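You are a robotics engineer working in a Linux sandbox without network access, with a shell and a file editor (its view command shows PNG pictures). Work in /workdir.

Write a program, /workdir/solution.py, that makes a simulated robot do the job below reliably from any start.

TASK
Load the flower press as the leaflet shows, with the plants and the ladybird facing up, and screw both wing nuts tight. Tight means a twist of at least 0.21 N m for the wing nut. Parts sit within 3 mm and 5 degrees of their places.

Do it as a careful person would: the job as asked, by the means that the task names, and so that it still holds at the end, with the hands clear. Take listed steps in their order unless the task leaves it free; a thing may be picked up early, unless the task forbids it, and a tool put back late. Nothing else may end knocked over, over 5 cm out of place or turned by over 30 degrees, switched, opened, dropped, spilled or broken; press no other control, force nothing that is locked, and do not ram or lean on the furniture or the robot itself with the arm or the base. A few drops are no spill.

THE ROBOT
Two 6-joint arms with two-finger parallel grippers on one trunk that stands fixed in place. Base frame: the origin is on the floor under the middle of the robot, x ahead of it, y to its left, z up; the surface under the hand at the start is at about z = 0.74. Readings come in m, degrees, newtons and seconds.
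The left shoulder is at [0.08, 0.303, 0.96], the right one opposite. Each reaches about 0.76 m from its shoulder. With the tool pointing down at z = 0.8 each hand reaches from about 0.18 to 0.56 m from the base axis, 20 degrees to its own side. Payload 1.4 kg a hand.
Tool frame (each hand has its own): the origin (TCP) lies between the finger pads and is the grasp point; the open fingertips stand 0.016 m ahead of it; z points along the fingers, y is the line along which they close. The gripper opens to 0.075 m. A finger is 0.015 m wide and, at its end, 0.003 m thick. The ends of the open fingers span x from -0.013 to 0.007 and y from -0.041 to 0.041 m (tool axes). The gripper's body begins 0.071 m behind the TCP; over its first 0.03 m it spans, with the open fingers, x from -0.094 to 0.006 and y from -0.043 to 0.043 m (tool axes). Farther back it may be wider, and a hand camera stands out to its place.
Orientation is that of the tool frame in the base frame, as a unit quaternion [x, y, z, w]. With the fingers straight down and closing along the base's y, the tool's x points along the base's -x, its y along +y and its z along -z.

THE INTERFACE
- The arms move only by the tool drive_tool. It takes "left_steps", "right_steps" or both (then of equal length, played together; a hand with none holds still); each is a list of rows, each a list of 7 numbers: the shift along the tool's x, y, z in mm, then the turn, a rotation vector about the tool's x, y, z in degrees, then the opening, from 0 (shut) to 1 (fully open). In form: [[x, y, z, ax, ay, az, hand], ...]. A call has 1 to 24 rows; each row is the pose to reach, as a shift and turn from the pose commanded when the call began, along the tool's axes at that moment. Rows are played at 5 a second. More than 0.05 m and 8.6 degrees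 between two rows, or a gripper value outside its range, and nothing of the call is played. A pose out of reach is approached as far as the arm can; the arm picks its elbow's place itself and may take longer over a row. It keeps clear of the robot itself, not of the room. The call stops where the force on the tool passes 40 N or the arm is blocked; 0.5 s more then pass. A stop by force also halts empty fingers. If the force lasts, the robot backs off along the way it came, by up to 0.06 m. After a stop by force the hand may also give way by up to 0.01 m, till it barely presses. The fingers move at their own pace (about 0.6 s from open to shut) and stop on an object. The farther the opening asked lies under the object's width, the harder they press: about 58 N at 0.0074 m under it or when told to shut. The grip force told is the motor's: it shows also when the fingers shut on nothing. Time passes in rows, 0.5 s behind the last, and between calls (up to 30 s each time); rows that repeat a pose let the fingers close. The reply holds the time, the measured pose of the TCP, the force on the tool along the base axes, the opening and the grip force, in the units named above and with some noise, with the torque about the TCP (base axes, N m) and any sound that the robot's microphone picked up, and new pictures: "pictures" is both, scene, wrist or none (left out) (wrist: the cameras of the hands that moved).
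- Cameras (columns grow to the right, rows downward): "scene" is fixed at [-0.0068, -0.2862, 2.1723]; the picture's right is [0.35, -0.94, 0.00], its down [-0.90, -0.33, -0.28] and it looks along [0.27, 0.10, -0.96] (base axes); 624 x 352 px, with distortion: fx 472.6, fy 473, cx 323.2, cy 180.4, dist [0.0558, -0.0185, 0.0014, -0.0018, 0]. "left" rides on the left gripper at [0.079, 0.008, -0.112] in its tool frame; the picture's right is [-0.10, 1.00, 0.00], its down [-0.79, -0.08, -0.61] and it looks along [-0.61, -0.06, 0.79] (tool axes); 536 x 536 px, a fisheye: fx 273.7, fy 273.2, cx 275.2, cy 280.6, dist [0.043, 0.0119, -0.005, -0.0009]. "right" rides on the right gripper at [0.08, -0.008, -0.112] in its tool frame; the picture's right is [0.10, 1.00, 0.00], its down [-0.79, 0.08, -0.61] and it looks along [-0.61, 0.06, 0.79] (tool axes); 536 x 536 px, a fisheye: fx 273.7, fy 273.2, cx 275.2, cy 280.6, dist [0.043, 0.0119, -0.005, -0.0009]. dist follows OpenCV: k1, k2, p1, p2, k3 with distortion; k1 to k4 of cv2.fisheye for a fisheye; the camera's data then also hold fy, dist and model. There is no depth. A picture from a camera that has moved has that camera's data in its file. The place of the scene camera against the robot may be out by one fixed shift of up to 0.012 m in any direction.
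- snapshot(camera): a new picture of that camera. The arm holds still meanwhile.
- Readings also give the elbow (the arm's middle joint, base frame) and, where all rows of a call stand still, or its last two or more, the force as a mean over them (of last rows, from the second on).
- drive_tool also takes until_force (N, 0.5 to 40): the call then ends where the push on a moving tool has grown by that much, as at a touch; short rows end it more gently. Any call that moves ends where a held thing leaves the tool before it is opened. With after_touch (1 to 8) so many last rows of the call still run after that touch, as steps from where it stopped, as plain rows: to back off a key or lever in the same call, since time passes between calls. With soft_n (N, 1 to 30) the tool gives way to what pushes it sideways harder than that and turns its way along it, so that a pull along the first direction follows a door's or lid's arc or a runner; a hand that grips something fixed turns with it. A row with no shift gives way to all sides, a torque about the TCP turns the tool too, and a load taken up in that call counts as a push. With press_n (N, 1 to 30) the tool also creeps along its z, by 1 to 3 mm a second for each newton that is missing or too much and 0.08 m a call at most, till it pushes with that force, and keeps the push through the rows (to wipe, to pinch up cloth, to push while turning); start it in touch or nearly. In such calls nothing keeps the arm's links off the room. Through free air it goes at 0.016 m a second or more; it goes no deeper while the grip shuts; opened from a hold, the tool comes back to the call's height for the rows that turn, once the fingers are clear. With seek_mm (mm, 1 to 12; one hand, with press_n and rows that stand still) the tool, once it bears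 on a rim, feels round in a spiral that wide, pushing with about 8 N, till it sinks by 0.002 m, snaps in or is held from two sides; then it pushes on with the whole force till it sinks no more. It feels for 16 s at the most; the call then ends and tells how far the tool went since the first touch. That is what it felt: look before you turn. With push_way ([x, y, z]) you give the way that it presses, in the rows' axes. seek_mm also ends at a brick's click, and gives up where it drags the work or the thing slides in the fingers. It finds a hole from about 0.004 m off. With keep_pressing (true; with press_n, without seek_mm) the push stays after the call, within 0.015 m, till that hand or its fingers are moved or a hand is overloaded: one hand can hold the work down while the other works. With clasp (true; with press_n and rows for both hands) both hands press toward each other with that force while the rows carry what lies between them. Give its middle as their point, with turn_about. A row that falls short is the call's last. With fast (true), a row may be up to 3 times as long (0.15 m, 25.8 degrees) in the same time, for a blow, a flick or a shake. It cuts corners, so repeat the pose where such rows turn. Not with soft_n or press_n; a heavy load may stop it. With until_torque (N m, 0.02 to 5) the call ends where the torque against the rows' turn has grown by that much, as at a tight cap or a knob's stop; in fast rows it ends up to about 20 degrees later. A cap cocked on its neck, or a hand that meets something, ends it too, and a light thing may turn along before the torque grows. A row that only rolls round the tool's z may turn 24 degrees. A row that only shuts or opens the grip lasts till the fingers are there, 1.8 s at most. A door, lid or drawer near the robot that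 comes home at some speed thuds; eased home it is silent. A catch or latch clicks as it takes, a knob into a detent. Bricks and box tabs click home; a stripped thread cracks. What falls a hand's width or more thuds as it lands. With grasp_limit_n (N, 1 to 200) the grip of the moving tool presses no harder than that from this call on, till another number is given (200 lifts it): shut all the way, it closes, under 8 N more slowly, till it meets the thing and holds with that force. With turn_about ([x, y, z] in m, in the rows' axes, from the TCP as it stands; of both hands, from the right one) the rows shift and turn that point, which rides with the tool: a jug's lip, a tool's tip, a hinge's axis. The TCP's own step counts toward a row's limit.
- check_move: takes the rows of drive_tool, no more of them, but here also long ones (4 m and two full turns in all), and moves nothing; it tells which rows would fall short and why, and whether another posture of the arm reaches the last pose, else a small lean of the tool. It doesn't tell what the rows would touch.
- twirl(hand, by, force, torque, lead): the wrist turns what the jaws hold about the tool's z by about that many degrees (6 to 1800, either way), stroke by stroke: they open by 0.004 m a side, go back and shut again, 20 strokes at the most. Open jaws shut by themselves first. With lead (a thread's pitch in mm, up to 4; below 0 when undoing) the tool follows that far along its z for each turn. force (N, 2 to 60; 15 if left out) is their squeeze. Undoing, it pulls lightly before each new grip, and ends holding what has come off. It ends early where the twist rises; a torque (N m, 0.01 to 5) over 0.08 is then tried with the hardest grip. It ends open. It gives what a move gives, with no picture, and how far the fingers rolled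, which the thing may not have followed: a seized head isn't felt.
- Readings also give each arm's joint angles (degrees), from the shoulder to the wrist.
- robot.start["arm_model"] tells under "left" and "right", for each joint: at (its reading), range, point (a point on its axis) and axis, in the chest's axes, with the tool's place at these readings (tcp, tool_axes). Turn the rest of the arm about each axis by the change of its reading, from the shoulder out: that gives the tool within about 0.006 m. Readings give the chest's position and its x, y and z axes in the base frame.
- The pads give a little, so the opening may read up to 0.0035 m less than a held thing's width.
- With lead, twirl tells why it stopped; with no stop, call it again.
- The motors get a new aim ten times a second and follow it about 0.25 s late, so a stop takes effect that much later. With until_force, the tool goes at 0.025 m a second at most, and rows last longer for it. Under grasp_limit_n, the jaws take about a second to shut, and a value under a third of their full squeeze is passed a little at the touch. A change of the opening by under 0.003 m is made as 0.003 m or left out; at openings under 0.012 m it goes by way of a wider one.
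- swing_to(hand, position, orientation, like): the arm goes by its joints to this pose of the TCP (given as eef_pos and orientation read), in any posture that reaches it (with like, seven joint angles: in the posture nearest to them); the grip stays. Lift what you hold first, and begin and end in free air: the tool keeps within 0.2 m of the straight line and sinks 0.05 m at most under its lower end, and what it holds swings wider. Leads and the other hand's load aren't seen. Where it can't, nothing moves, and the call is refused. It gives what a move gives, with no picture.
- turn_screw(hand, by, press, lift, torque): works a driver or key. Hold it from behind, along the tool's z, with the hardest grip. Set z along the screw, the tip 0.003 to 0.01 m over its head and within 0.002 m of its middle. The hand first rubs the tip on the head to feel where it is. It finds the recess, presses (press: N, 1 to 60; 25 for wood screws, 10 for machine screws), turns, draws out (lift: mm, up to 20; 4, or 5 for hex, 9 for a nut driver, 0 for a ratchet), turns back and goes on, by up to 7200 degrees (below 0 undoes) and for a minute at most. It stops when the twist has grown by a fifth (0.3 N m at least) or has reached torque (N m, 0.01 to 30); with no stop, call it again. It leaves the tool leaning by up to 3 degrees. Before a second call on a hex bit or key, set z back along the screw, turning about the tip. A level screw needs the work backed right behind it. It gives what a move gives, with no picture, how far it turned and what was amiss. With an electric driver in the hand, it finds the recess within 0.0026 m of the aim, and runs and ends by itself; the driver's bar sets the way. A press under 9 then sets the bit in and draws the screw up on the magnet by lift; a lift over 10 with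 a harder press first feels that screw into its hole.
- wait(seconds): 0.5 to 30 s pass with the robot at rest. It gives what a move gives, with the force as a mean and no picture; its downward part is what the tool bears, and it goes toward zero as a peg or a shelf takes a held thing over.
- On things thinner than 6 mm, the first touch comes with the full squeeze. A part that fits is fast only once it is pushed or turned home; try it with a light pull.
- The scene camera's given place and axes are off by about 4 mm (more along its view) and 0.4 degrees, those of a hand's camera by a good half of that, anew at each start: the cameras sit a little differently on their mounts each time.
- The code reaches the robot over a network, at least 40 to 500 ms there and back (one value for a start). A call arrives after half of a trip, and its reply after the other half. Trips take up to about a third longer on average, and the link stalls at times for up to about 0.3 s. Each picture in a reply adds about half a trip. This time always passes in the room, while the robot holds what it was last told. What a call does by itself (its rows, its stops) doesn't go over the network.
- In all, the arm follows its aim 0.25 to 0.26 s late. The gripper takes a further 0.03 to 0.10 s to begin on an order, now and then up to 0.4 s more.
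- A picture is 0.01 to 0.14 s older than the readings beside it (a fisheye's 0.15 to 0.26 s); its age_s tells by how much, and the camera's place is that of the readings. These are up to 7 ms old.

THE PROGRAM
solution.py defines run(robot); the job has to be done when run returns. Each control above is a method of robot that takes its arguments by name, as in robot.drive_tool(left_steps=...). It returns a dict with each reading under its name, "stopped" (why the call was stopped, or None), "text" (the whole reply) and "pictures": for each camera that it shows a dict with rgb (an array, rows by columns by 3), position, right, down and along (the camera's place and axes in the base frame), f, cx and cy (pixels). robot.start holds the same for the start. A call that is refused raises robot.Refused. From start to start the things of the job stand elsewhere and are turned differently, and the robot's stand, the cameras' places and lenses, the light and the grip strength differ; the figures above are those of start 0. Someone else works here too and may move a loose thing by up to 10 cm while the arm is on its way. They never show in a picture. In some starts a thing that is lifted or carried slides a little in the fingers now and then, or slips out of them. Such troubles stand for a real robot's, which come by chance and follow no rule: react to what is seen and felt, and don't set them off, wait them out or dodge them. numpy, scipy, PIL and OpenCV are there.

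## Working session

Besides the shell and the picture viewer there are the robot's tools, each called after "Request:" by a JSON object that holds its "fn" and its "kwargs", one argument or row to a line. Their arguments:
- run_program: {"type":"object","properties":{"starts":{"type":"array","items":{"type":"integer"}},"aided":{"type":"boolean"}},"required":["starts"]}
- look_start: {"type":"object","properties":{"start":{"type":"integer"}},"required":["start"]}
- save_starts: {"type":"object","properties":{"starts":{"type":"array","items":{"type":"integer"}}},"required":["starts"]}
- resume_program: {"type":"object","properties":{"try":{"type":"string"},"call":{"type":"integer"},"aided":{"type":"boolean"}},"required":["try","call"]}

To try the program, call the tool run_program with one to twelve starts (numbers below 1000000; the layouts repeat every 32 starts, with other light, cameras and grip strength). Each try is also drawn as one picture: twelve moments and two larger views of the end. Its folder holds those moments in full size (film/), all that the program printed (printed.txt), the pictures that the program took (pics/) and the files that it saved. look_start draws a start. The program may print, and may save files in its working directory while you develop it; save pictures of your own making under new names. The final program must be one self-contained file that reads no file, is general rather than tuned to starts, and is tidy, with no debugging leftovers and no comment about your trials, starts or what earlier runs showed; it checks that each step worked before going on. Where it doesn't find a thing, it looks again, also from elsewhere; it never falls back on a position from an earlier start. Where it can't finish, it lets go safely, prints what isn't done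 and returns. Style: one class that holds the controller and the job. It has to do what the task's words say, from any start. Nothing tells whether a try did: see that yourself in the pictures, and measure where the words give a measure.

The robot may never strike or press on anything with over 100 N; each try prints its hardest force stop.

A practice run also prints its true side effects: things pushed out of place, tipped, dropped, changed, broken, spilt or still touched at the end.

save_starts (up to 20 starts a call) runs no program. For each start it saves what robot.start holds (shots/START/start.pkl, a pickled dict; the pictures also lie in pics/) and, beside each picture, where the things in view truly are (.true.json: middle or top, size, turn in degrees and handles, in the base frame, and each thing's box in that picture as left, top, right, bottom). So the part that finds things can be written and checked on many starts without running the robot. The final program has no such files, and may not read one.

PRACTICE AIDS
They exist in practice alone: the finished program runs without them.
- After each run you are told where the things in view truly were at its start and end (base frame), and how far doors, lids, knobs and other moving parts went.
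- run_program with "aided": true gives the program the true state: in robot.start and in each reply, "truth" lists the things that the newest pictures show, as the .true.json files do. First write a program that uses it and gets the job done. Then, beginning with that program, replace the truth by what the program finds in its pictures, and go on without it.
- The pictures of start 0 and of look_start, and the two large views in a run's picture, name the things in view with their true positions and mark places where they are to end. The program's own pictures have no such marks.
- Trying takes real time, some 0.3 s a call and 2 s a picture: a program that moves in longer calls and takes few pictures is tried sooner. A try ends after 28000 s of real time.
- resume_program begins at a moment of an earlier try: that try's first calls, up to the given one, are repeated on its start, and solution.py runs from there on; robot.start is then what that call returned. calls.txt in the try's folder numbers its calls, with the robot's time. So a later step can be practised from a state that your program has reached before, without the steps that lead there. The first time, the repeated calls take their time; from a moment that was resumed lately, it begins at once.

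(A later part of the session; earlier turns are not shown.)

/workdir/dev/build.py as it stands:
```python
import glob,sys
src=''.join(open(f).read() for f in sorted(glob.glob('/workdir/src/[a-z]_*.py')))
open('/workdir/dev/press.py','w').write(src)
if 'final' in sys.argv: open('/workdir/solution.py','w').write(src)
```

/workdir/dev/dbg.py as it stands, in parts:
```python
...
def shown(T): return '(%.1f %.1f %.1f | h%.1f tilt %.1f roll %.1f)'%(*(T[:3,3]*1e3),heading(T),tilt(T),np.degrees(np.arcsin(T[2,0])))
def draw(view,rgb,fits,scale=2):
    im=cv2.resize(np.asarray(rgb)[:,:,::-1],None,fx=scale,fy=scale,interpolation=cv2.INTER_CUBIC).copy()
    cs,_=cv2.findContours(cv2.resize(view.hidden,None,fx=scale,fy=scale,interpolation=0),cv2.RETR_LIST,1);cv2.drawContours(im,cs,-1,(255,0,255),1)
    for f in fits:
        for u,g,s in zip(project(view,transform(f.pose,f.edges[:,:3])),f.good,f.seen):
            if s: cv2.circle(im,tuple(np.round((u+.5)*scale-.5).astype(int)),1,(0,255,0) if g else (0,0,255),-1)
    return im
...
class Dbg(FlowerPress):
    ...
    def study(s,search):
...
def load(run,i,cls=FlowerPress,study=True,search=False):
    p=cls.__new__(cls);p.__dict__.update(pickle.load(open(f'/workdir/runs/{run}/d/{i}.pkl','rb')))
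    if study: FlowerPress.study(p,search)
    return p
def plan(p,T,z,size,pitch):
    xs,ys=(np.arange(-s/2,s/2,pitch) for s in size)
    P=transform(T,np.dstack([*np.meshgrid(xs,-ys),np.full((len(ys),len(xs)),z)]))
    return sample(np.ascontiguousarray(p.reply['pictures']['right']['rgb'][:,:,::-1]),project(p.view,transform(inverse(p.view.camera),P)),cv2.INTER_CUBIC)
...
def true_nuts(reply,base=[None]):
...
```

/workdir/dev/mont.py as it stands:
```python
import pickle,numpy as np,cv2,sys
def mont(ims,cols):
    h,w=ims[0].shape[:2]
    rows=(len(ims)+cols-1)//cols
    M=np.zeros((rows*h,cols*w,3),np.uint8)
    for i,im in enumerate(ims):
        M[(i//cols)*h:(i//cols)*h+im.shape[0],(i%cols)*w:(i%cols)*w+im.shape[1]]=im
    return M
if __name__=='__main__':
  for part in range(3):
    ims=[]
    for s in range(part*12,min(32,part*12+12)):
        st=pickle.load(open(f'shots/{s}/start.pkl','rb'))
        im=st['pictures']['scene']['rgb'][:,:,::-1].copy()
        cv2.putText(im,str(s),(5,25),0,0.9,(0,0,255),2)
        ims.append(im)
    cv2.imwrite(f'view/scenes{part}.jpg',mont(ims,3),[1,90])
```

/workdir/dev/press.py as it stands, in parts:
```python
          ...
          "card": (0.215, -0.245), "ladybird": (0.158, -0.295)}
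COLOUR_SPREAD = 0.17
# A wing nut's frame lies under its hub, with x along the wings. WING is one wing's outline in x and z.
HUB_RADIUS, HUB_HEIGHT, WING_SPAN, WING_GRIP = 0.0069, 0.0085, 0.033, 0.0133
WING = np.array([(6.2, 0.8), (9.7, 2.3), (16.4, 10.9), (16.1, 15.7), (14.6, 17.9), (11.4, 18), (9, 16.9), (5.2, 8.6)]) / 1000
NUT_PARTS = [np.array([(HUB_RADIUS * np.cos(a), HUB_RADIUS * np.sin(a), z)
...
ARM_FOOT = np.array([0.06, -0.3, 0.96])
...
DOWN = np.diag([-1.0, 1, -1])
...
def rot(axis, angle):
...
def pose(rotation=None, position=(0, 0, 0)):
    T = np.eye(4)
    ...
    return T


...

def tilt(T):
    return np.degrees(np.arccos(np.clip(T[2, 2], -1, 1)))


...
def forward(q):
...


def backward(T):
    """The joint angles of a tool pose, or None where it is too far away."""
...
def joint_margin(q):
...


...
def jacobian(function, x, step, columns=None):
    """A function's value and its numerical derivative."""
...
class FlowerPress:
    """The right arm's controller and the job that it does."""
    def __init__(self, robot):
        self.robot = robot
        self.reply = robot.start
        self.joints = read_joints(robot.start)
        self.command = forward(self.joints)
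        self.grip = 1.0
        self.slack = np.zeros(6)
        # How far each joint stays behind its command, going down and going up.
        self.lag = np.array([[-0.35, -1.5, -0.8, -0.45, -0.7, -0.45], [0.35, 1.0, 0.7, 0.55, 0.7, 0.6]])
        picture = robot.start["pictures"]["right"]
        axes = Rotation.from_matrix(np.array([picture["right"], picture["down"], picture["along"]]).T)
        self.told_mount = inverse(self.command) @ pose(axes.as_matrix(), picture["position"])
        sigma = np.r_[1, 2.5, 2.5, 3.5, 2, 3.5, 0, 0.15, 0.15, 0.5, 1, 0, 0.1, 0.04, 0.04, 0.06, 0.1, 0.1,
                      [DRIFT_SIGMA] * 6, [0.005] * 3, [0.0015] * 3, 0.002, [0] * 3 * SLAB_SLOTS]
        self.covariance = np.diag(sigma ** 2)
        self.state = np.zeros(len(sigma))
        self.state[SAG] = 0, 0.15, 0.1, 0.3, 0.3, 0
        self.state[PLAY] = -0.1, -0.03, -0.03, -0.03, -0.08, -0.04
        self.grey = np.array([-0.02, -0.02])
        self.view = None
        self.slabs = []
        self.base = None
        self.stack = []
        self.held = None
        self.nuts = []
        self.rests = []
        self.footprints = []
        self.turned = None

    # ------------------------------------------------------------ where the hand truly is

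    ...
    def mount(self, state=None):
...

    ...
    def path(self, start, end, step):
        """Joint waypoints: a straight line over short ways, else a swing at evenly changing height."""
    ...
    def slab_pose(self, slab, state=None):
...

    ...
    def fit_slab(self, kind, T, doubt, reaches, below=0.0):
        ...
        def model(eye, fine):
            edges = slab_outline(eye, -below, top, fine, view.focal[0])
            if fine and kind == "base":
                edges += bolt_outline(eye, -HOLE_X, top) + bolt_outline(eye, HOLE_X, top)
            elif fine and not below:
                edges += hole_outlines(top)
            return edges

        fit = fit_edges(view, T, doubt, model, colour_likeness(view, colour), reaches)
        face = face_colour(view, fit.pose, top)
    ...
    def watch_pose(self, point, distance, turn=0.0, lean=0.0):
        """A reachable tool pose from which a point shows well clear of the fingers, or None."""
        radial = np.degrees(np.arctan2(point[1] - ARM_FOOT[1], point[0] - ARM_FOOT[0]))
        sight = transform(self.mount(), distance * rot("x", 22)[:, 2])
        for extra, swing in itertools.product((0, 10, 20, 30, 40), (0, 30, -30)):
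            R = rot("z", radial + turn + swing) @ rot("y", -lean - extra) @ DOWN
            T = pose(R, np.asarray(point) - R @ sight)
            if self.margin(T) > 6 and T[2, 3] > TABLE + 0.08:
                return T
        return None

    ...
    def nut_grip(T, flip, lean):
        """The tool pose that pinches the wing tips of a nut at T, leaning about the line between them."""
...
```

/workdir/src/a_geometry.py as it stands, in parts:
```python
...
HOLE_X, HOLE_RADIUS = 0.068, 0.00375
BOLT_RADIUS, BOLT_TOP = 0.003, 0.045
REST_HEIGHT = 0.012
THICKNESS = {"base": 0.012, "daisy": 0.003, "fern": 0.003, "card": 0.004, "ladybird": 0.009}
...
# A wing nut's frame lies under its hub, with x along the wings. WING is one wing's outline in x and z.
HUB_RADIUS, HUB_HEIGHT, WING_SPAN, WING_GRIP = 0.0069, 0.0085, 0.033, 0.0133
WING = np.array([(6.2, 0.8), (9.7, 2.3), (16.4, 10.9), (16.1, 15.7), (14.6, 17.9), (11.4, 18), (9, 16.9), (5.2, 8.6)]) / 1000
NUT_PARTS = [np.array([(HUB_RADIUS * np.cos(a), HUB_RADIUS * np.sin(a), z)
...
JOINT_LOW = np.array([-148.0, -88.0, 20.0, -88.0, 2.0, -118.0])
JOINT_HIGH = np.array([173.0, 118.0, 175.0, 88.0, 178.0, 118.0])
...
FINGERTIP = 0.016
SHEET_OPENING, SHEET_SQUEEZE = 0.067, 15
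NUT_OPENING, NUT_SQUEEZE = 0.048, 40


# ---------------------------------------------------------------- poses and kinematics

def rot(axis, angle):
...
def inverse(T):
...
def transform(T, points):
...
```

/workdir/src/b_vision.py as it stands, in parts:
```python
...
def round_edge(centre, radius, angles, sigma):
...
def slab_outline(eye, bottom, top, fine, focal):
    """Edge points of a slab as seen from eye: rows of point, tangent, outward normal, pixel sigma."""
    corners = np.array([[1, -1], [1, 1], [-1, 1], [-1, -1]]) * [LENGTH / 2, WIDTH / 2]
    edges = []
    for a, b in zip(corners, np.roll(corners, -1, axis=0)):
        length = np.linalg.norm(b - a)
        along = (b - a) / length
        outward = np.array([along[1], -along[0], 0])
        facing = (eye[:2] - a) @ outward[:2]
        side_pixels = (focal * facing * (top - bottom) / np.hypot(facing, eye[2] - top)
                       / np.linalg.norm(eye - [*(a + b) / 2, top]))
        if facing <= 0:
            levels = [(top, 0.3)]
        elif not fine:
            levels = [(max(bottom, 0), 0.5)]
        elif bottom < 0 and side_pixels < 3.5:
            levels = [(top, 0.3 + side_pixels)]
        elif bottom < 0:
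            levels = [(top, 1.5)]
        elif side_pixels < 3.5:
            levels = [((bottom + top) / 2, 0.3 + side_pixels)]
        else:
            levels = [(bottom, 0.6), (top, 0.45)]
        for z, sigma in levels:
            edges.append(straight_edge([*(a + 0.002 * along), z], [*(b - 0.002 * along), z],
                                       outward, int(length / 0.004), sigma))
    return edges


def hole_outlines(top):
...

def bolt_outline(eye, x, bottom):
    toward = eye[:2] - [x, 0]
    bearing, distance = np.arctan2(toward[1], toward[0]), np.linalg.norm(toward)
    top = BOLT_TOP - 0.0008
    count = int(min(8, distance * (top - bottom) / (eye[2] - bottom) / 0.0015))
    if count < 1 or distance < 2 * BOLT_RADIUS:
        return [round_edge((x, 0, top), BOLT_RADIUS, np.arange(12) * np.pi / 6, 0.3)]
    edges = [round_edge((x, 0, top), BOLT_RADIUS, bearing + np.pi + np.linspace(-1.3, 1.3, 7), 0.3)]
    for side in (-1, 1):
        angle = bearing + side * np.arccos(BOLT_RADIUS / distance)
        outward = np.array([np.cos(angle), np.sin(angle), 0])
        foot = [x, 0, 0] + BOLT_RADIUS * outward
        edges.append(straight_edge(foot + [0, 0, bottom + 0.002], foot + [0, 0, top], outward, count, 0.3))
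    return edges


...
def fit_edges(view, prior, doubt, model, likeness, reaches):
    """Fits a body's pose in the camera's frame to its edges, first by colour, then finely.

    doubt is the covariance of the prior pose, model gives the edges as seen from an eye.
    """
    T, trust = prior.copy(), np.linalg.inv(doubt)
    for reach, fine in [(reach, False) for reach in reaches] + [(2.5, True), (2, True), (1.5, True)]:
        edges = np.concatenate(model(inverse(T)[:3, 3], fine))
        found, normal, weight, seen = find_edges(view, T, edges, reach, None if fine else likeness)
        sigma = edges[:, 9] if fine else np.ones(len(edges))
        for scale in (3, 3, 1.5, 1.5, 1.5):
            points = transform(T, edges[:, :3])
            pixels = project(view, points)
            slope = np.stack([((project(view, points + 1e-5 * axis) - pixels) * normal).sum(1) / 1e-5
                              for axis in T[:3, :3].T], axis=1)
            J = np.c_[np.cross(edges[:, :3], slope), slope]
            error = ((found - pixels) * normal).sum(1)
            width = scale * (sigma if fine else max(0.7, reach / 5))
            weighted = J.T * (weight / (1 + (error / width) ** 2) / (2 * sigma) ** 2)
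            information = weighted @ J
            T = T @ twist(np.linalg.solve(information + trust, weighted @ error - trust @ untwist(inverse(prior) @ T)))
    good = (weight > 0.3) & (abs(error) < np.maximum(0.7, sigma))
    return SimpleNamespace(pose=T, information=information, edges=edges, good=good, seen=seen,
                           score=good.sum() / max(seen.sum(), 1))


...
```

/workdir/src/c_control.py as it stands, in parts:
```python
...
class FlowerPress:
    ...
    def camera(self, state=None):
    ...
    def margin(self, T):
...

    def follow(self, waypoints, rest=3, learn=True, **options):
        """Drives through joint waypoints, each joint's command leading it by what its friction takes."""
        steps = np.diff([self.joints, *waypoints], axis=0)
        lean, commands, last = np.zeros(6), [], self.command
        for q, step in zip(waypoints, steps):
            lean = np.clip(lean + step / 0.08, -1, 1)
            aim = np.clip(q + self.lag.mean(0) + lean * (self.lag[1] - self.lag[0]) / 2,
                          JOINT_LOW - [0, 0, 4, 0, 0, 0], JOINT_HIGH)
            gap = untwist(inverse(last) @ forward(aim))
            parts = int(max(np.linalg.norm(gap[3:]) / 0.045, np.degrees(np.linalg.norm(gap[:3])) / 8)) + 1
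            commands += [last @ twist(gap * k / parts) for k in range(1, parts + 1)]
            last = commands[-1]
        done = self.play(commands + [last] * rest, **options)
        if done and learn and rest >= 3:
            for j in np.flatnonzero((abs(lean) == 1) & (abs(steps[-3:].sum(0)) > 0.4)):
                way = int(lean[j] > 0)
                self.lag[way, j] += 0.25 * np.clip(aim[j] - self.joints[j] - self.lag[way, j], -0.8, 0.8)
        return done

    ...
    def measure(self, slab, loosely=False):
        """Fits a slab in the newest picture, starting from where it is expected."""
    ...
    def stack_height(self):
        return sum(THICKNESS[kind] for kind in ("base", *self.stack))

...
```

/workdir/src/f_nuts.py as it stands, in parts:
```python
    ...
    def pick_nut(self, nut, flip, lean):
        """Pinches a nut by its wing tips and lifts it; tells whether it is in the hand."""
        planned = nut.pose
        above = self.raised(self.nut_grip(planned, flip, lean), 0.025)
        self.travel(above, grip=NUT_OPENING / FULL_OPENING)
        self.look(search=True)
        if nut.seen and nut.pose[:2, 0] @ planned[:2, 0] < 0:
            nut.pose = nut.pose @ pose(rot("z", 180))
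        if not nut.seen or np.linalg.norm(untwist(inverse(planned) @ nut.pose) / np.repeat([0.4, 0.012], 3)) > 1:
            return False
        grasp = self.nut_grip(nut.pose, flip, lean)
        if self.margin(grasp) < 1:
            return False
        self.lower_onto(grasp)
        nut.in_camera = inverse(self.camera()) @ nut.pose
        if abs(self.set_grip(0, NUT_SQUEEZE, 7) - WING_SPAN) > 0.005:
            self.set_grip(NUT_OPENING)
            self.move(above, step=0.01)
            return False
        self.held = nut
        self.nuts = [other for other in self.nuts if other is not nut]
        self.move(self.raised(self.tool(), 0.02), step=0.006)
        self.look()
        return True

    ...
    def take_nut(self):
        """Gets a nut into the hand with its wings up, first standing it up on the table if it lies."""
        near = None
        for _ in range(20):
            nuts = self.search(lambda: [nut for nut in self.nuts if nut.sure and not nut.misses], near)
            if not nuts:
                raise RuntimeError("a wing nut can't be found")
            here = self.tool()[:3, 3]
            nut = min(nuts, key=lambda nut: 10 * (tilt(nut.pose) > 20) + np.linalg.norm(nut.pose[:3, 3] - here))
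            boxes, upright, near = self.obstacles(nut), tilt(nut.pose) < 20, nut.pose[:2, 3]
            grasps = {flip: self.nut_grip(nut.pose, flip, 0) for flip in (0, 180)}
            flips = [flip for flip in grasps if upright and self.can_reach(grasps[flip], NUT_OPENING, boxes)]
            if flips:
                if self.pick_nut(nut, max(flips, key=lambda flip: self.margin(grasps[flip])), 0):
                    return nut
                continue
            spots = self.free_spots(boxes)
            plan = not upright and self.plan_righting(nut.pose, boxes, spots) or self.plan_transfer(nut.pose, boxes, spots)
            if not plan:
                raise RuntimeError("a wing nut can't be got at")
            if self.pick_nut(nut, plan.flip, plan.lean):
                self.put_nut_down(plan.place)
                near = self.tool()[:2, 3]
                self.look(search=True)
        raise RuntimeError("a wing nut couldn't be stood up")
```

View /workdir/view/a.jpg

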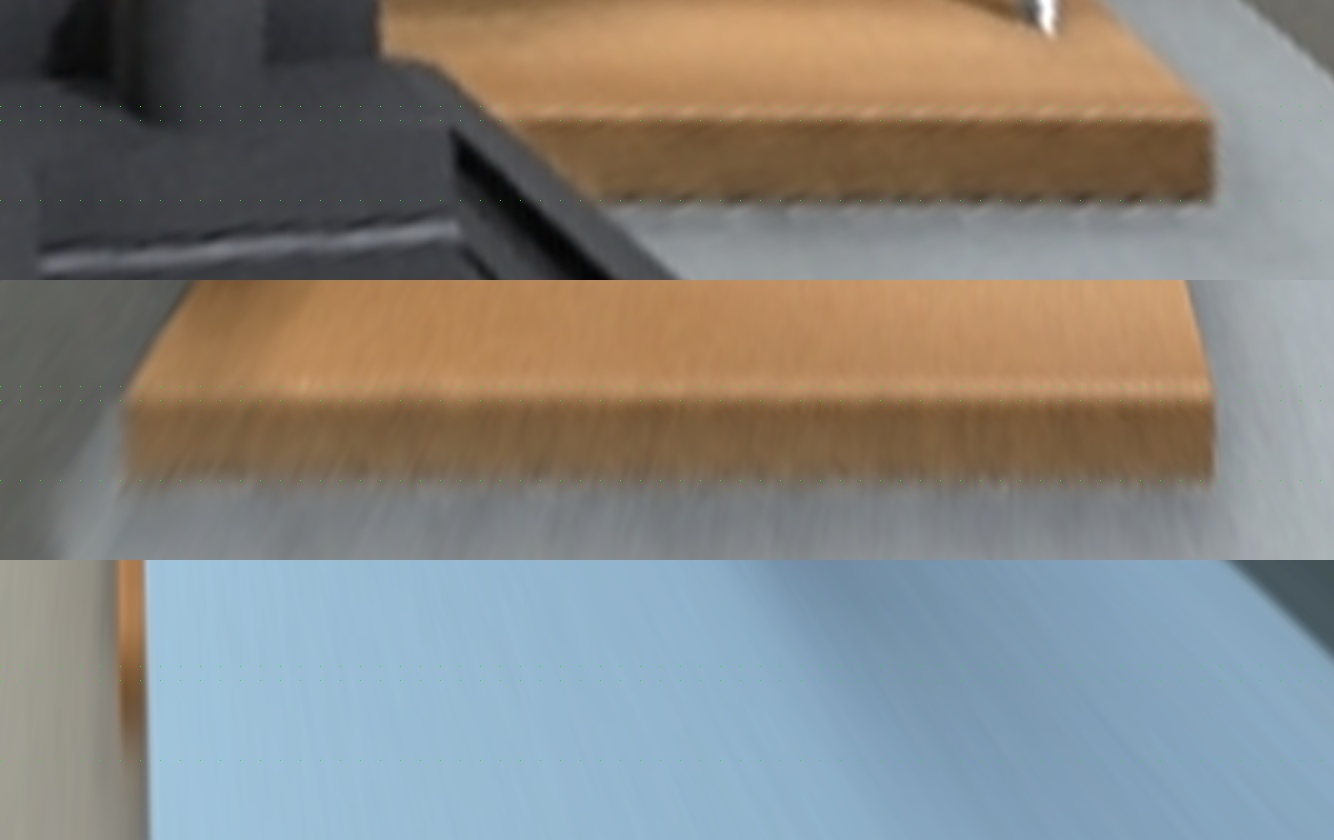

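```bash
cd /workdir; python - <<'E'
import sys,glob;sys.path.insert(0,'/workdir/dev')
from dbg import *
for runs in (['017_start0'],['017_start9'],['022_start0','025_start0']):
    D=[];Tq=[]
    for run in runs:
      for f in glob.glob(f'runs/{run}/d/*.pkl'):
        d=pickle.load(open(f,'rb'));q=d['joints'];c=backward(d['command']);r=d['reply']
        if c is None or 'right_mean force' not in r: continue
        T=forward(q)
        def fn(x):
            U=forward(x);return np.r_[U[:3,3],Rotation.from_matrix(U[:3,:3]@T[:3,:3].T).as_rotvec()]
        J=jacobian(fn,q,1e-4)[1]*57.2958
        D.append(np.r_[c-q]);Tq.append(J.T@np.r_[r['right_mean force'],r['right_ft_torque']])
    D=np.array(D);Tq=np.array(Tq);print(runs,len(D))
    for j in range(6):
        A=np.c_[D[:,j],np.ones(len(D))];k=np.linalg.lstsq(A,Tq[:,j],rcond=None)[0];print(j,'%.3f Nm/deg  off %.3f  res %.3f  sd(D) %.2f'%(*k,(A@k-Tq[:,j]).std(),D[:,j].std()))
E
python - <<'E'
import sys;sys.path.insert(0,'/workdir/dev')
from dbg import *
for lean in (0,-10,-15,-20):
  out=[]
  for r in (.22,.25,.3,.48,.5,.51,.52,.53,.54):
    ms=[]
    for a in range(-95,96,10):
        N=pose(rot('z',a-90),ARM_FOOT*[1,1,0]+[r,0,.78]);ms.append(joint_margin(backward(FlowerPress.nut_grip(N,0,lean))))
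    out.append('%.2f:%.0f'%(r,min(ms)))
  print(lean,out)
E
```

```text
['017_start0'] 35
0 -0.481 Nm/deg  off 0.028  res 0.085  sd(D) 0.30
1 -0.119 Nm/deg  off -0.041  res 0.495  sd(D) 1.35
2 -1.057 Nm/deg  off -0.116  res 0.605  sd(D) 0.70
3 0.608 Nm/deg  off -0.020  res 0.692  sd(D) 0.47
4 -0.107 Nm/deg  off 0.008  res 0.078  sd(D) 0.50
5 -0.033 Nm/deg  off -0.006  res 0.076  sd(D) 0.47
['017_start9'] 62
0 -0.541 Nm/deg  off 0.007  res 0.153  sd(D) 0.20
1 0.099 Nm/deg  off -0.133  res 0.651  sd(D) 1.39
2 -0.764 Nm/deg  off 0.017  res 1.027  sd(D) 0.96
3 0.433 Nm/deg  off 0.051  res 1.024  sd(D) 0.81
4 0.005 Nm/deg  off 0.018  res 0.067  sd(D) 0.54
5 -0.073 Nm/deg  off 0.018  res 0.089  sd(D) 0.65
['022_start0', '025_start0'] 34
0 -0.140 Nm/deg  off 0.071  res 0.110  sd(D) 0.27
1 -0.166 Nm/deg  off -0.118  res 0.486  sd(D) 1.15
2 -1.108 Nm/deg  off -0.160  res 0.561  sd(D) 0.67
3 0.179 Nm/deg  off -0.155  res 0.664  sd(D) 0.44
4 0.036 Nm/deg  off -0.025  res 0.075  sd(D) 0.44
5 0.026 Nm/deg  off 0.022  res 0.068  sd(D) 0.42
0 ['0.22:31', '0.25:32', '0.30:30', '0.48:15', '0.50:-99', '0.51:-99', '0.52:-99', '0.53:-99', '0.54:-99']
-10 ['0.22:25', '0.25:25', '0.30:24', '0.48:24', '0.50:20', '0.51:17', '0.52:12', '0.53:-99', '0.54:-99']
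-15 ['0.22:21', '0.25:21', '0.30:21', '0.48:22', '0.50:19', '0.51:15', '0.52:10', '0.53:-99', '0.54:-99']
-20 ['0.22:16', '0.25:17', '0.30:18', '0.48:20', '0.50:17', '0.51:13', '0.52:6', '0.53:-99', '0.54:-99']
```

```bash
cd /workdir; python dev/sh.py 025_start0 61,68,69,71 2 40,20,500,330 1.5
```

```text
(no output)
```

View /workdir/view/a.jpg

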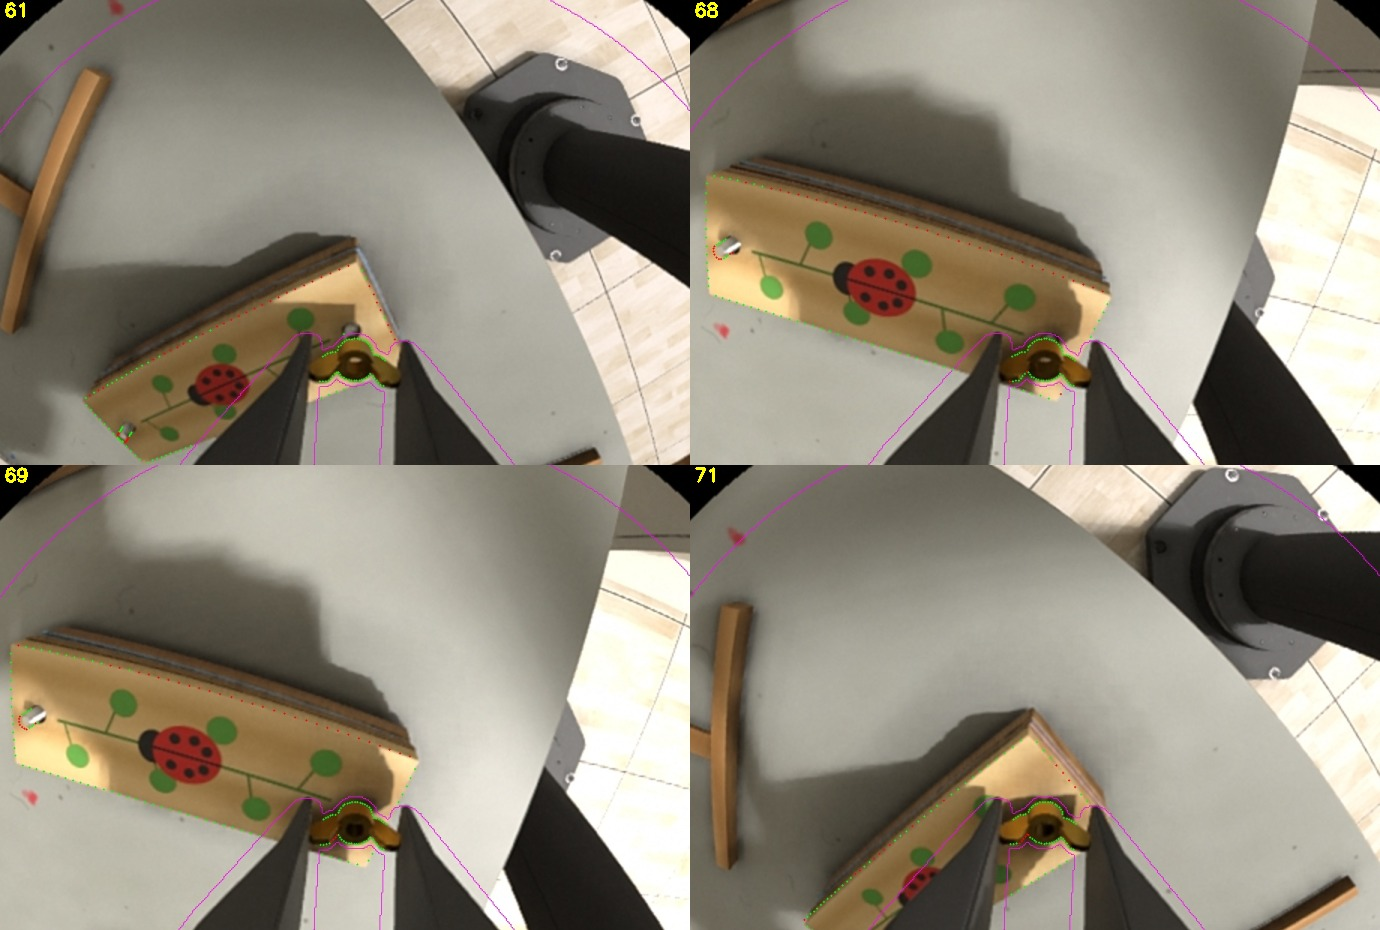

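```bash
cd /workdir; python - <<'E'
def sub(f,a,b,n=1):
    s=open(f).read();assert s.count(a)>=1,(f,a);open(f,'w').write(s.replace(a,b))
sub('src/a_geometry.py',"BOLT_RADIUS, BOLT_TOP = 0.003, 0.045","BOLT_RADIUS, BOLT_TOP, STACK_FOOT = 0.003, 0.045, 0.014")
sub('src/a_geometry.py',"= 0.0069, 0.0085, 0.033, 0.0133","= 0.00672, 0.0083, 0.032, 0.013")
sub('src/a_geometry.py',"[(6.2, 0.8), (9.7, 2.3), (16.4, 10.9), (16.1, 15.7), (14.6, 17.9), (11.4, 18), (9, 16.9), (5.2, 8.6)]","[(6, 0.8), (9.45, 2.2), (16, 10.6), (15.7, 15.3), (14.2, 17.4), (11.1, 17.5), (8.8, 16.5), (5.1, 8.4)]")
sub('src/a_geometry.py',"NUT_OPENING, NUT_SQUEEZE = 0.048, 40","NUT_OPENING, NUT_SQUEEZE = 0.048, 40\n# Leaning by this much puts the wrist right over a nut, so that the arm stays still while the hand turns.\nSCREW_LEAN = -15\n# The joints' stiffness in N m per degree.\nSTIFFNESS = np.array([1.4, 1.4, 1.4, 0.7, 0.175, 0.175])")
sub('src/b_vision.py',"            levels = [(top, 1.5)]","            levels = [(top if top < 0.006 else 0, 1.2), (bottom, 1.2)]")
sub('src/c_control.py','''sum(THICKNESS[kind] for kind in ("base", *self.stack))''','''STACK_FOOT + sum(THICKNESS[kind] for kind in self.stack)''')
sub('src/c_control.py','''    def follow(self, waypoints, rest=3, learn=True, **options):
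        """Drives through joint waypoints, each joint's command leading it by what its friction takes."""''','''    def pressing(self, q, force):
        """How far the commands must lie beyond joint angles q for the fingertips to press down with a force."""
        slope = jacobian(lambda q: transform(forward(q), [-0.005, 0, FINGERTIP])[2:], q, 1e-3)[1][0]
        return -force * np.degrees(slope) / STIFFNESS

    def follow(self, waypoints, rest=3, learn=True, press=0.0, **options):
        """Drives through joint waypoints, each joint's command leading it by what friction and pressing take."""''')
sub('src/c_control.py','''        for q, step in zip(waypoints, steps):
            lean = np.clip(lean + step / 0.08, -1, 1)
            aim = np.clip(q + self.lag.mean(0) + lean * (self.lag[1] - self.lag[0]) / 2,
                          JOINT_LOW - [0, 0, 4, 0, 0, 0], JOINT_HIGH)''','''        for q, step, force in zip(waypoints, steps, np.broadcast_to(press, len(steps))):
            lean = np.clip(lean + step / 0.08, -1, 1)
            aim = q + self.lag.mean(0) + lean * (self.lag[1] - self.lag[0]) / 2 + (force and self.pressing(q, force))
            aim = np.clip(aim, JOINT_LOW - [0, 0, 4, 0, 0, 0], JOINT_HIGH)''')
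sub('src/c_control.py',"if done and learn and rest >= 3:","if done and learn and rest >= 3 and not np.any(press):")
sub('src/f_nuts.py',"nut.in_camera = inverse(self.camera()) @ nut.pose\n","nut.in_camera = inverse(self.camera()) @ nut.pose @ pose(rot(\"z\", flip))\n")
sub('src/f_nuts.py',"grasps = {flip: self.nut_grip(nut.pose, flip, 0) for flip in (0, 180)}","grasps = {flip: self.nut_grip(nut.pose, flip, SCREW_LEAN) for flip in (0, 180)}")
sub('src/f_nuts.py',"key=lambda flip: self.margin(grasps[flip])), 0):","key=lambda flip: self.margin(grasps[flip])), SCREW_LEAN):")
E
python dev/build.py; python - <<'E'
import sys;sys.path.insert(0,'/workdir/dev')
from dbg import *
for i in range(60,73):
    p=load('025_start0',i);f=p.measure(p.base,loosely=True)
    N=inverse(f.pose)@p.held.in_camera
    print(i,p.base.seen,'%.2f %.2f'%(f.score,f.inner_score),'rel',(N[:3,3]-[-HOLE_X,0,BOLT_TOP])*1e3,true_nuts(p.reply)[0][:36])
E
```

```text
60 True 0.92 0.85 rel [  0.95   2.41  15.53] TRUE dxy [ 0.98 -1.45] foot 18 top 3
61 True 0.87 0.95 rel [-0.65  2.29  9.52] TRUE dxy [-2.02 -0.45] foot 13 top 3
62 True 0.93 0.43 rel [  1.78   1.27  17.90] TRUE dxy [-2.02  0.55] foot 19 top 3
63 True 0.86 0.21 rel [  2.45   0.42  12.87] TRUE dxy [-1.02  1.55] foot 14 top 3
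64 True 0.91 1.00 rel [  1.41   0.61  18.56] TRUE dxy [ 0.98  2.55] foot 19 top 3
65 True 0.89 0.93 rel [ 2.13 -0.39 14.76] TRUE dxy [ 0.98 -4.45] foot 17 top 3
66 True 0.88 0.53 rel [-0.90  4.55 -1.26] TRUE dxy [-1.02  0.55] foot 1 top 20
67 True 0.86 0.67 rel [-0.84  3.67 -1.47] TRUE dxy [-1.02  0.55] foot 1 top 20
68 True 0.84 0.40 rel [ 0.85  5.30 -3.08] TRUE dxy [ 0.98  0.55] foot 0 top 18
69 True 0.91 0.57 rel [ 0.88  3.58 -2.70] TRUE dxy [-0.02  0.55] foot -2 top 1
70 True 0.91 0.60 rel [ 0.37  3.89 -3.36] TRUE dxy [-0.02  0.55] foot -2 top 1
71 True 0.99 0.50 rel [ 0.20  1.08 -2.88] TRUE dxy [-0.02  0.55] foot -2 top 1
72 True 0.85 0.00 rel [ 2.92  0.18 -4.96] TRUE dxy [-0.32 -0.60] foot -3 top 1
```

```bash
cd /workdir; python - <<'E'
import sys;sys.path.insert(0,'/workdir/dev')
from dbg import *
from mont import mont
ims=[]
for i in (67,63):
    p=load('025_start0',i);f=p.measure(p.base,loosely=True)
    print(shown(p.view.camera@f.pose),shown(pose(DOWN)@p.mount()@p.held.in_camera))
    im=draw(p.view,p.reply['pictures']['right']['rgb'],[f,f.sheet,p.held.fit],4)
    ims.append(im[380:1150,150:1500] if i==67 else im[480:1250,700:2050])
cv2.imwrite('view/a.jpg',mont(ims,1))
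E
```

```text
(431.5 -283.2 739.9 | h-13.9 tilt 3.9 roll -0.4) (5.2 0.2 -20.9 | h-89.5 tilt 1.2 roll -0.6)
(430.1 -284.4 739.4 | h-14.8 tilt 0.9 roll 0.2) (5.1 0.3 -20.6 | h-89.7 tilt 1.4 roll -0.6)
```

View /workdir/view/a.jpg

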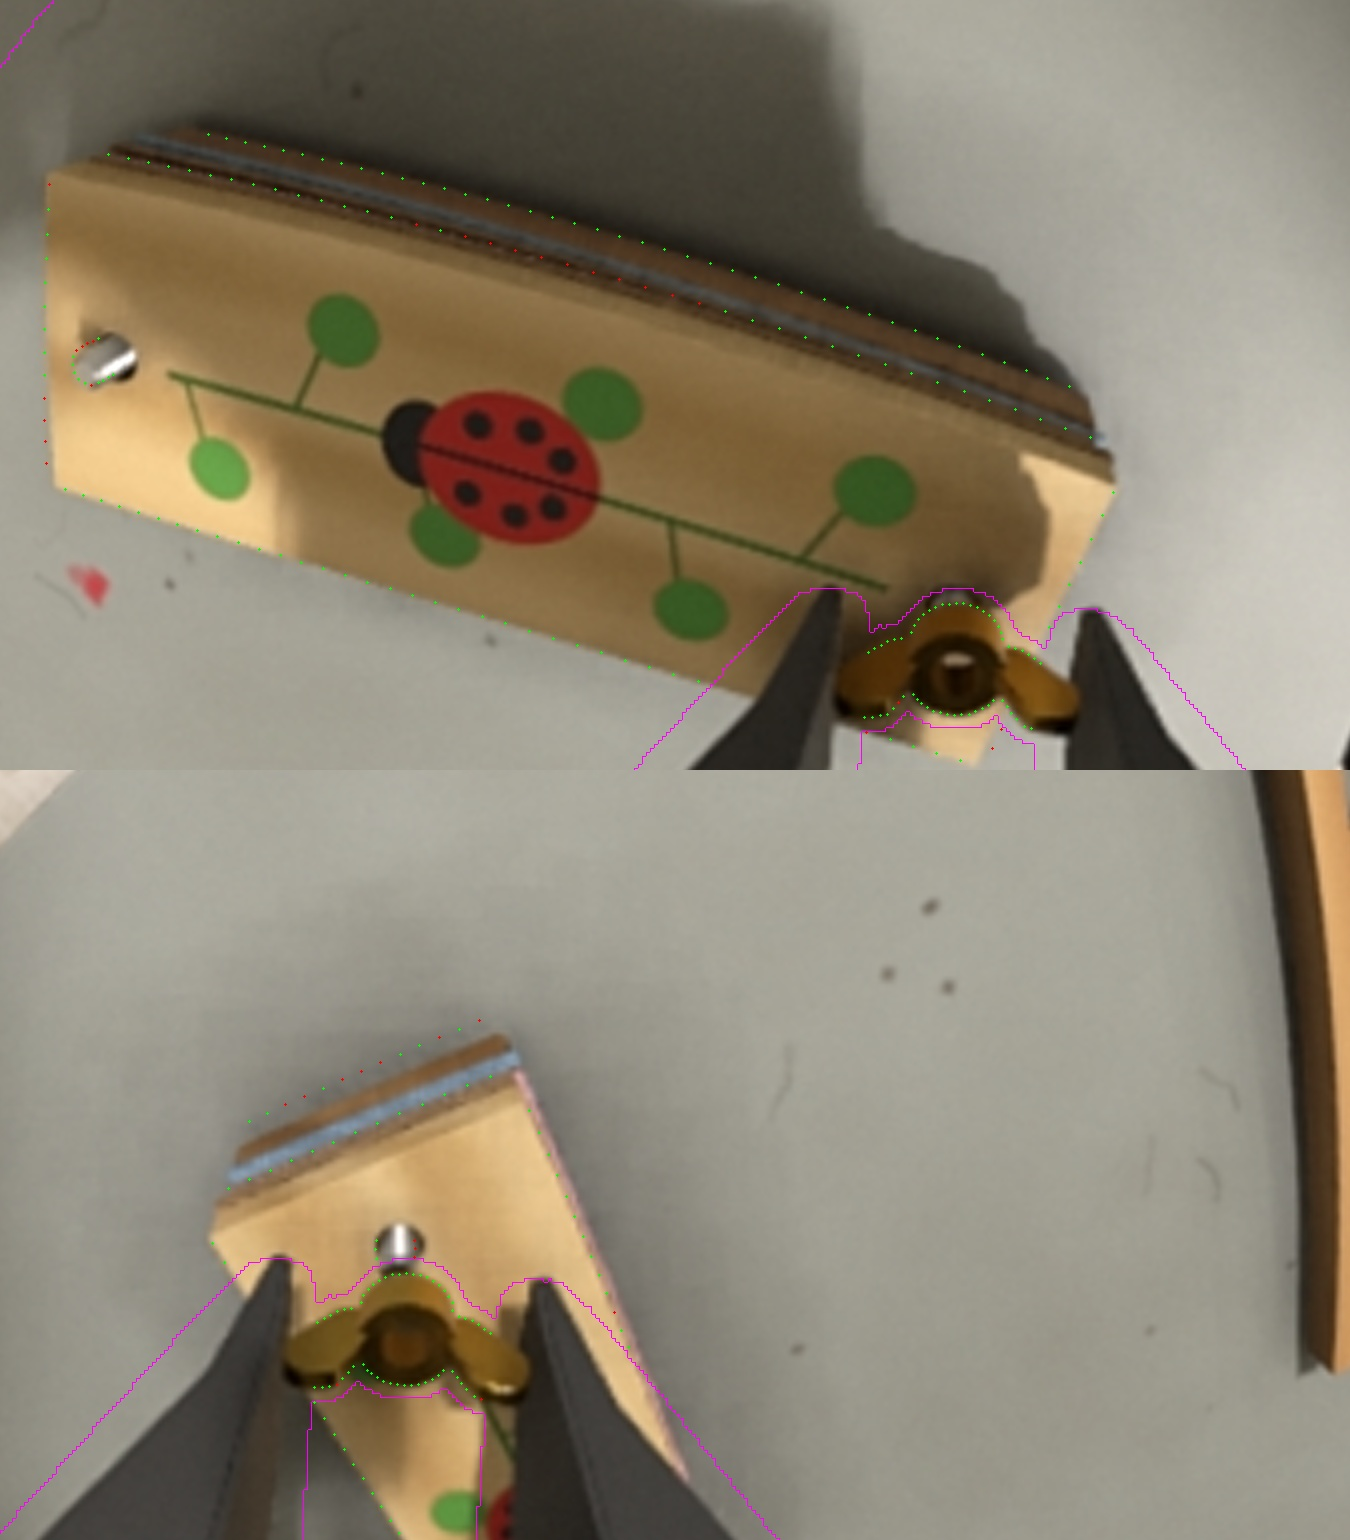

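```bash
cd /workdir; cat > dev/sub.py <<'E'
def sub(f,a,b):
    f='/workdir/src/'+[n for n in __import__('os').listdir('/workdir/src') if n.startswith(f+'_')][0]
    s=open(f).read();assert s.count(a)==1,(f,s.count(a),a);open(f,'w').write(s.replace(a,b))
def between(f,a,b,new):
    f='/workdir/src/'+[n for n in __import__('os').listdir('/workdir/src') if n.startswith(f+'_')][0]
    s=open(f).read();i=s.index(a);j=s.index(b,i) if b else len(s);open(f,'w').write(s[:i]+new+s[j:])
E
python - <<'E'
import sys;sys.path.insert(0,'dev')
from sub import *
sub('b',"            levels = [(top if top < 0.006 else 0, 1.2), (bottom, 1.2)]","            levels = [(top, 1.5), (bottom, 1.5)]")
sub('b',"""    return SimpleNamespace(pose=T, information=information, edges=edges, good=good, seen=seen,
                           score=good.sum() / max(seen.sum(), 1))""","""    expected = seen & ((weight > 0.3) | (sigma < 1.5))
    return SimpleNamespace(pose=T, information=information, edges=edges, good=good, seen=seen,
                           score=good.sum() / max(expected.sum(), 0.7 * seen.sum(), 1))""")
E
python dev/build.py; python - <<'E'
import sys;sys.path.insert(0,'/workdir/dev')
from dbg import *
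for i in range(60,73):
    p=load('025_start0',i);f=p.measure(p.base,loosely=False)
    N=inverse(f.pose)@p.held.in_camera;W=(p.camera()@p.held.in_camera)[:3,3]-transform(p.slab_pose(p.base),[-HOLE_X,0,BOLT_TOP])
    print(i,p.base.seen,'%.2f %.2f'%(f.score,f.inner_score),'rel',p.slab_pose(p.base)[:3,:3]@(N[:3,3]-[-HOLE_X,0,BOLT_TOP])*1e3,W*1e3,true_nuts(p.reply)[0][:31])
E
```

```text
60 True 1.00 0.83 rel [ 1.09 -0.65 16.74] [ 1.23 -0.72 15.39] TRUE dxy [ 0.98 -1.45] foot 18 
61 True 1.00 1.00 rel [-1.79  0.61 11.36] [-1.11  0.66 10.39] TRUE dxy [-2.02 -0.45] foot 13 
62 True 1.00 0.36 rel [-0.31  0.94 16.89] [-0.09  0.57 16.60] TRUE dxy [-2.02  0.55] foot 19 
63 True 0.92 0.21 rel [  2.21   0.24  12.51] [  1.58   0.71  12.11] TRUE dxy [-1.02  1.55] foot 14 
64 True 1.00 1.00 rel [  1.51   0.77  18.11] [  1.50   0.93  16.80] TRUE dxy [ 0.98  2.55] foot 19 
65 True 1.00 0.88 rel [ 1.60 -3.30 16.24] [ 1.77 -3.33 15.09] TRUE dxy [ 0.98 -4.45] foot 17 
66 True 1.00 0.87 rel [-0.55  1.24  0.71] [-0.28  1.28 -0.38] TRUE dxy [-1.02  0.55] foot 1 t
67 True 1.00 0.80 rel [-0.67  0.97  0.62] [-0.24  1.16 -0.85] TRUE dxy [-1.02  0.55] foot 1 t
68 True 1.00 0.80 rel [ 1.41  1.43 -0.61] [ 1.61  1.52 -2.21] TRUE dxy [ 0.98  0.55] foot 0 t
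69 True 1.00 0.80 rel [ 0.31  1.37 -2.90] [ 0.66  0.52 -4.38] TRUE dxy [-0.02  0.55] foot -2 
70 True 0.94 0.80 rel [ 2.44  1.83 -4.95] [ 1.43  1.17 -5.35] TRUE dxy [-0.02  0.55] foot -2 
71 True 0.96 0.50 rel [ 0.75  1.14 -3.50] [ 2.14  0.97 -5.48] TRUE dxy [-0.02  0.55] foot -2 
72 True 1.00 0.00 rel [ 1.80 -0.35 -5.29] [ 2.83 -0.17 -6.25] TRUE dxy [-0.32 -0.60] foot -3 
```

```bash
cd /workdir; python - <<'E'
import sys,glob;sys.path.insert(0,'/workdir/dev')
from dbg import *
from mont import mont
ims=[]
for run in ('017_start0','017_start9','012_start3'):
    best=[]
    for f in glob.glob(f'runs/{run}/d/*.pkl'):
        i=f.split('/')[-1][:-4]
        try: d=pickle.load(open(f,'rb'))
        except Exception: continue
        if any(s.kind=='ladybird' for s in d['slabs']):
            try: p=load(run,i)
            except Exception as e: continue
            s=[s for s in p.slabs if s.kind=='ladybird'][0]
            if s.seen and s.fit.seen.mean()>.97: best.append((np.linalg.norm(s.fit.pose[:3,3]),i))
    for dist,i in sorted(best)[:2]:
        p=load(run,i);s=[s for s in p.slabs if s.kind=='ladybird'][0]
        ims.append(plan(p,p.view.camera@s.fit.pose,.009,(.18,.06),.00025));print(run,i,dist)
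cv2.imwrite('view/a.jpg',mont(ims,2))
E
```

```text
017_start0 32 0.18835288342547096
017_start0 21 0.28092370726148186
017_start9 5 0.18952743971367933
```

View /workdir/view/a.jpg

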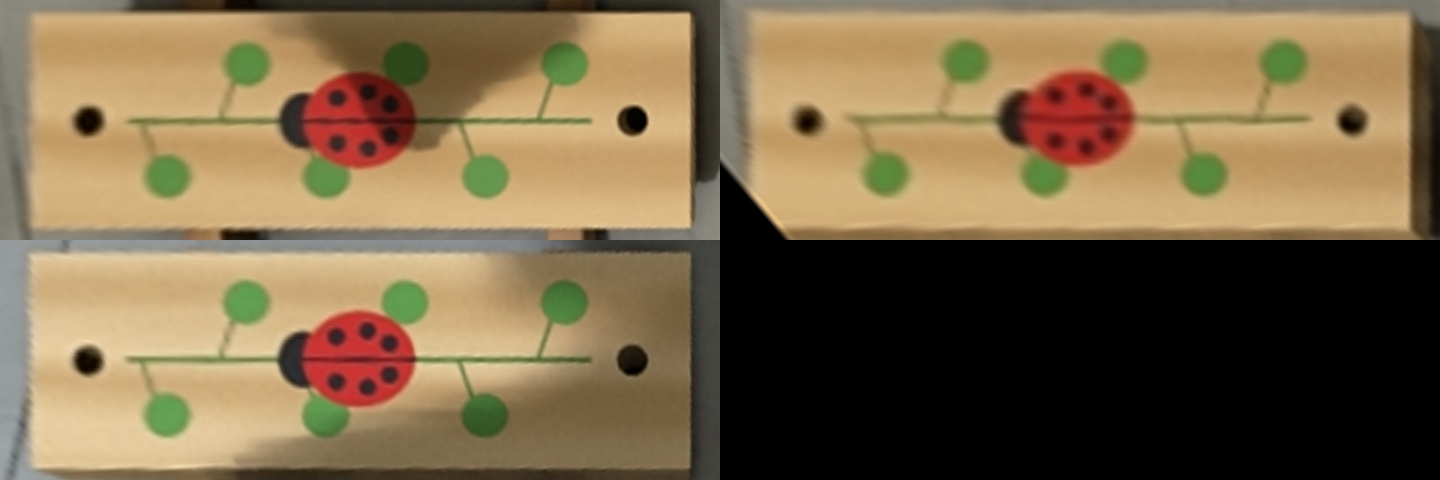

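```bash
cd /workdir; python - <<'E'
import sys,glob;sys.path.insert(0,'/workdir/dev')
from dbg import *
for run,i in (('017_start0',32),('017_start9',5)):
    p=load(run,i);s=[s for s in p.slabs if s.kind=='ladybird'][0]
    im=plan(p,p.view.camera@s.fit.pose,.009,(.18,.06),.0001).astype(float)
    g=np.log(im[...,1]+6)-np.log(im[...,2]+6)
    m=cv2.morphologyEx((g>.1).astype(np.uint8),cv2.MORPH_OPEN,cv2.getStructuringElement(2,(41,41)))
    n,_,st,c=cv2.connectedComponentsWithStats(m)
    print([(round(c[k,0]*.1-90,2),round(30-c[k,1]*.1,2),st[k,2]/20,st[k,3]/20) for k in np.argsort(c[1:,0])+1].__repr__().replace('np.float64',''))
E
```

```text
[((-48.2), (-14.01), (5.05), (4.95)), ((-28.32), (14.01), (5.15), (5.1)), ((-8.74), (-14.61), (5.3), (4.7)), ((11.38), (14.19), (5.25), (5.15)), ((31.24), (-14.01), (5.35), (5.1)), ((51.09), (14.08), (5.45), (5.25))]
[((-48.34), (-13.71), (5.35), (5.3)), ((-28.54), (14.42), (5.4), (5.3)), ((-8.95), (-14.35), (5.6), (5.05)), ((11.22), (14.56), (5.5), (5.3)), ((31.08), (-13.77), (5.55), (5.35)), ((50.98), (14.44), (5.55), (5.4))]
```

```bash
cd /workdir; python - <<'E'
import sys;sys.path.insert(0,'dev')
from sub import *
sub('a',"= 0.00672, 0.0083, 0.032, 0.013","= 0.00668, 0.0082, 0.032, 0.013")
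sub('a',"[(6, 0.8), (9.45, 2.2), (16, 10.6), (15.7, 15.3), (14.2, 17.4), (11.1, 17.5), (8.8, 16.5), (5.1, 8.4)]","[(6, 0.8), (9.4, 2.2), (15.9, 10.55), (15.6, 15.2), (14.1, 17.3), (11, 17.4), (8.7, 16.4), (5, 8.3)]")
sub('a',"COLOUR_SPREAD = 0.17\n","COLOUR_SPREAD = 0.17\n# The round leaves printed on the ladybird board, with the ladybird's head toward -x.\nLEAVES, LEAF_RADIUS = [(-0.04827 + 0.01986 * k, -0.0141 * (-1) ** k) for k in range(6)], 0.0056\n")
sub('a',"def tilt(T):","def bearing(point):\n    return np.degrees(np.arctan2(point[1] - ARM_FOOT[1], point[0] - ARM_FOOT[0]))\n\n\ndef tilt(T):")
sub('b',"def bolt_outline(",'''def leaf_outlines(top, facing):
    inward = np.array([1, 1, 1, 1, 1, 1, -1, -1, -1, 1])
    return [round_edge((facing * x, facing * y, top), LEAF_RADIUS, np.arange(18) * np.pi / 9, 0.25) * inward
            for x, y in LEAVES]


def bolt_outline(''')
sub('c',"""                edges += hole_outlines(top)
""","""                edges += hole_outlines(top)
            elif below and kind == "ladybird" and self.facing:
                edges = [np.c_[edge[:, :9], np.maximum(edge[:, 9], 1)] for edge in edges] + leaf_outlines(top, self.facing)
""")
sub('c',"        self.turned = None\n","        self.turned = None\n        self.facing = 0\n")
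sub('d',"        radial = np.degrees(np.arctan2(point[1] - ARM_FOOT[1], point[0] - ARM_FOOT[0]))\n","")
sub('d','rot("z", radial + turn + swing)','rot("z", bearing(point) + turn + swing)')
E
python dev/build.py; python - <<'E'
import sys;sys.path.insert(0,'/workdir/dev')
from dbg import *
for facing in (1,-1):
  for i in range(60,73):
    p=load('025_start0',i,study=False);p.facing=facing;FlowerPress.study(p,False);f=p.measure(p.base,loosely=False)
    N=inverse(f.pose)@p.held.in_camera;W=(p.camera()@p.held.in_camera)[:3,3]-transform(p.slab_pose(p.base),[-HOLE_X,0,BOLT_TOP])
    if facing<0 or i<62: print(i,p.base.seen,'%.2f %.2f'%(f.score,f.inner_score),'rel',p.slab_pose(p.base)[:3,:3]@(N[:3,3]-[-HOLE_X,0,BOLT_TOP])*1e3,W*1e3,true_nuts(p.reply)[0][:31])
E
```

```text
60 True 0.90 0.62 rel [ 4.00 -3.27 17.99] [ 3.02 -2.26 16.81] TRUE dxy [ 0.98 -1.45] foot 18 
61 True 0.91 0.84 rel [ 0.12 -1.02 13.00] [-0.30  0.18 11.83] TRUE dxy [-2.02 -0.45] foot 13 
60 True 0.99 0.84 rel [ 1.06 -1.84 17.72] [ 1.31 -1.28 16.34] TRUE dxy [ 0.98 -1.45] foot 18 
61 True 0.98 0.89 rel [-2.18 -0.25 12.56] [-1.56  0.07 11.41] TRUE dxy [-2.02 -0.45] foot 13 
62 True 0.95 0.29 rel [-1.19  0.79 17.53] [-0.68  0.60 16.71] TRUE dxy [-2.02  0.55] foot 19 
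63 True 0.99 0.07 rel [-0.02  1.24 12.91] [  0.09   1.11  12.01] TRUE dxy [-1.02  1.55] foot 14 
64 True 0.98 0.95 rel [  1.35   0.93  17.64] [  1.38   0.78  16.71] TRUE dxy [ 0.98  2.55] foot 19 
65 True 0.98 0.93 rel [ 1.35 -4.63 16.93] [ 1.66 -3.82 16.07] TRUE dxy [ 0.98 -4.45] foot 17 
66 True 0.98 0.87 rel [-0.67  0.55  0.98] [-0.23  1.15  0.05] TRUE dxy [-1.02  0.55] foot 1 t
67 True 0.98 0.87 rel [-0.66  0.40  0.71] [-0.17  0.98 -0.39] TRUE dxy [-1.02  0.55] foot 1 t
68 True 0.99 0.80 rel [ 1.34  0.79 -0.50] [ 1.72  1.24 -1.64] TRUE dxy [ 0.98  0.55] foot 0 t
69 True 0.99 0.80 rel [ 0.07  1.31 -3.49] [ 0.60  0.97 -4.78] TRUE dxy [-0.02  0.55] foot -2 
70 True 0.99 0.80 rel [ 0.07  1.23 -3.34] [ 0.78  1.11 -4.82] TRUE dxy [-0.02  0.55] foot -2 
71 True 1.00 0.64 rel [ 0.06  0.95 -3.57] [ 1.67  0.60 -4.99] TRUE dxy [-0.02  0.55] foot -2 
72 True 0.95 0.00 rel [ 1.54  0.08 -5.12] [ 2.75 -0.04 -5.56] TRUE dxy [-0.32 -0.60] foot -3 
```

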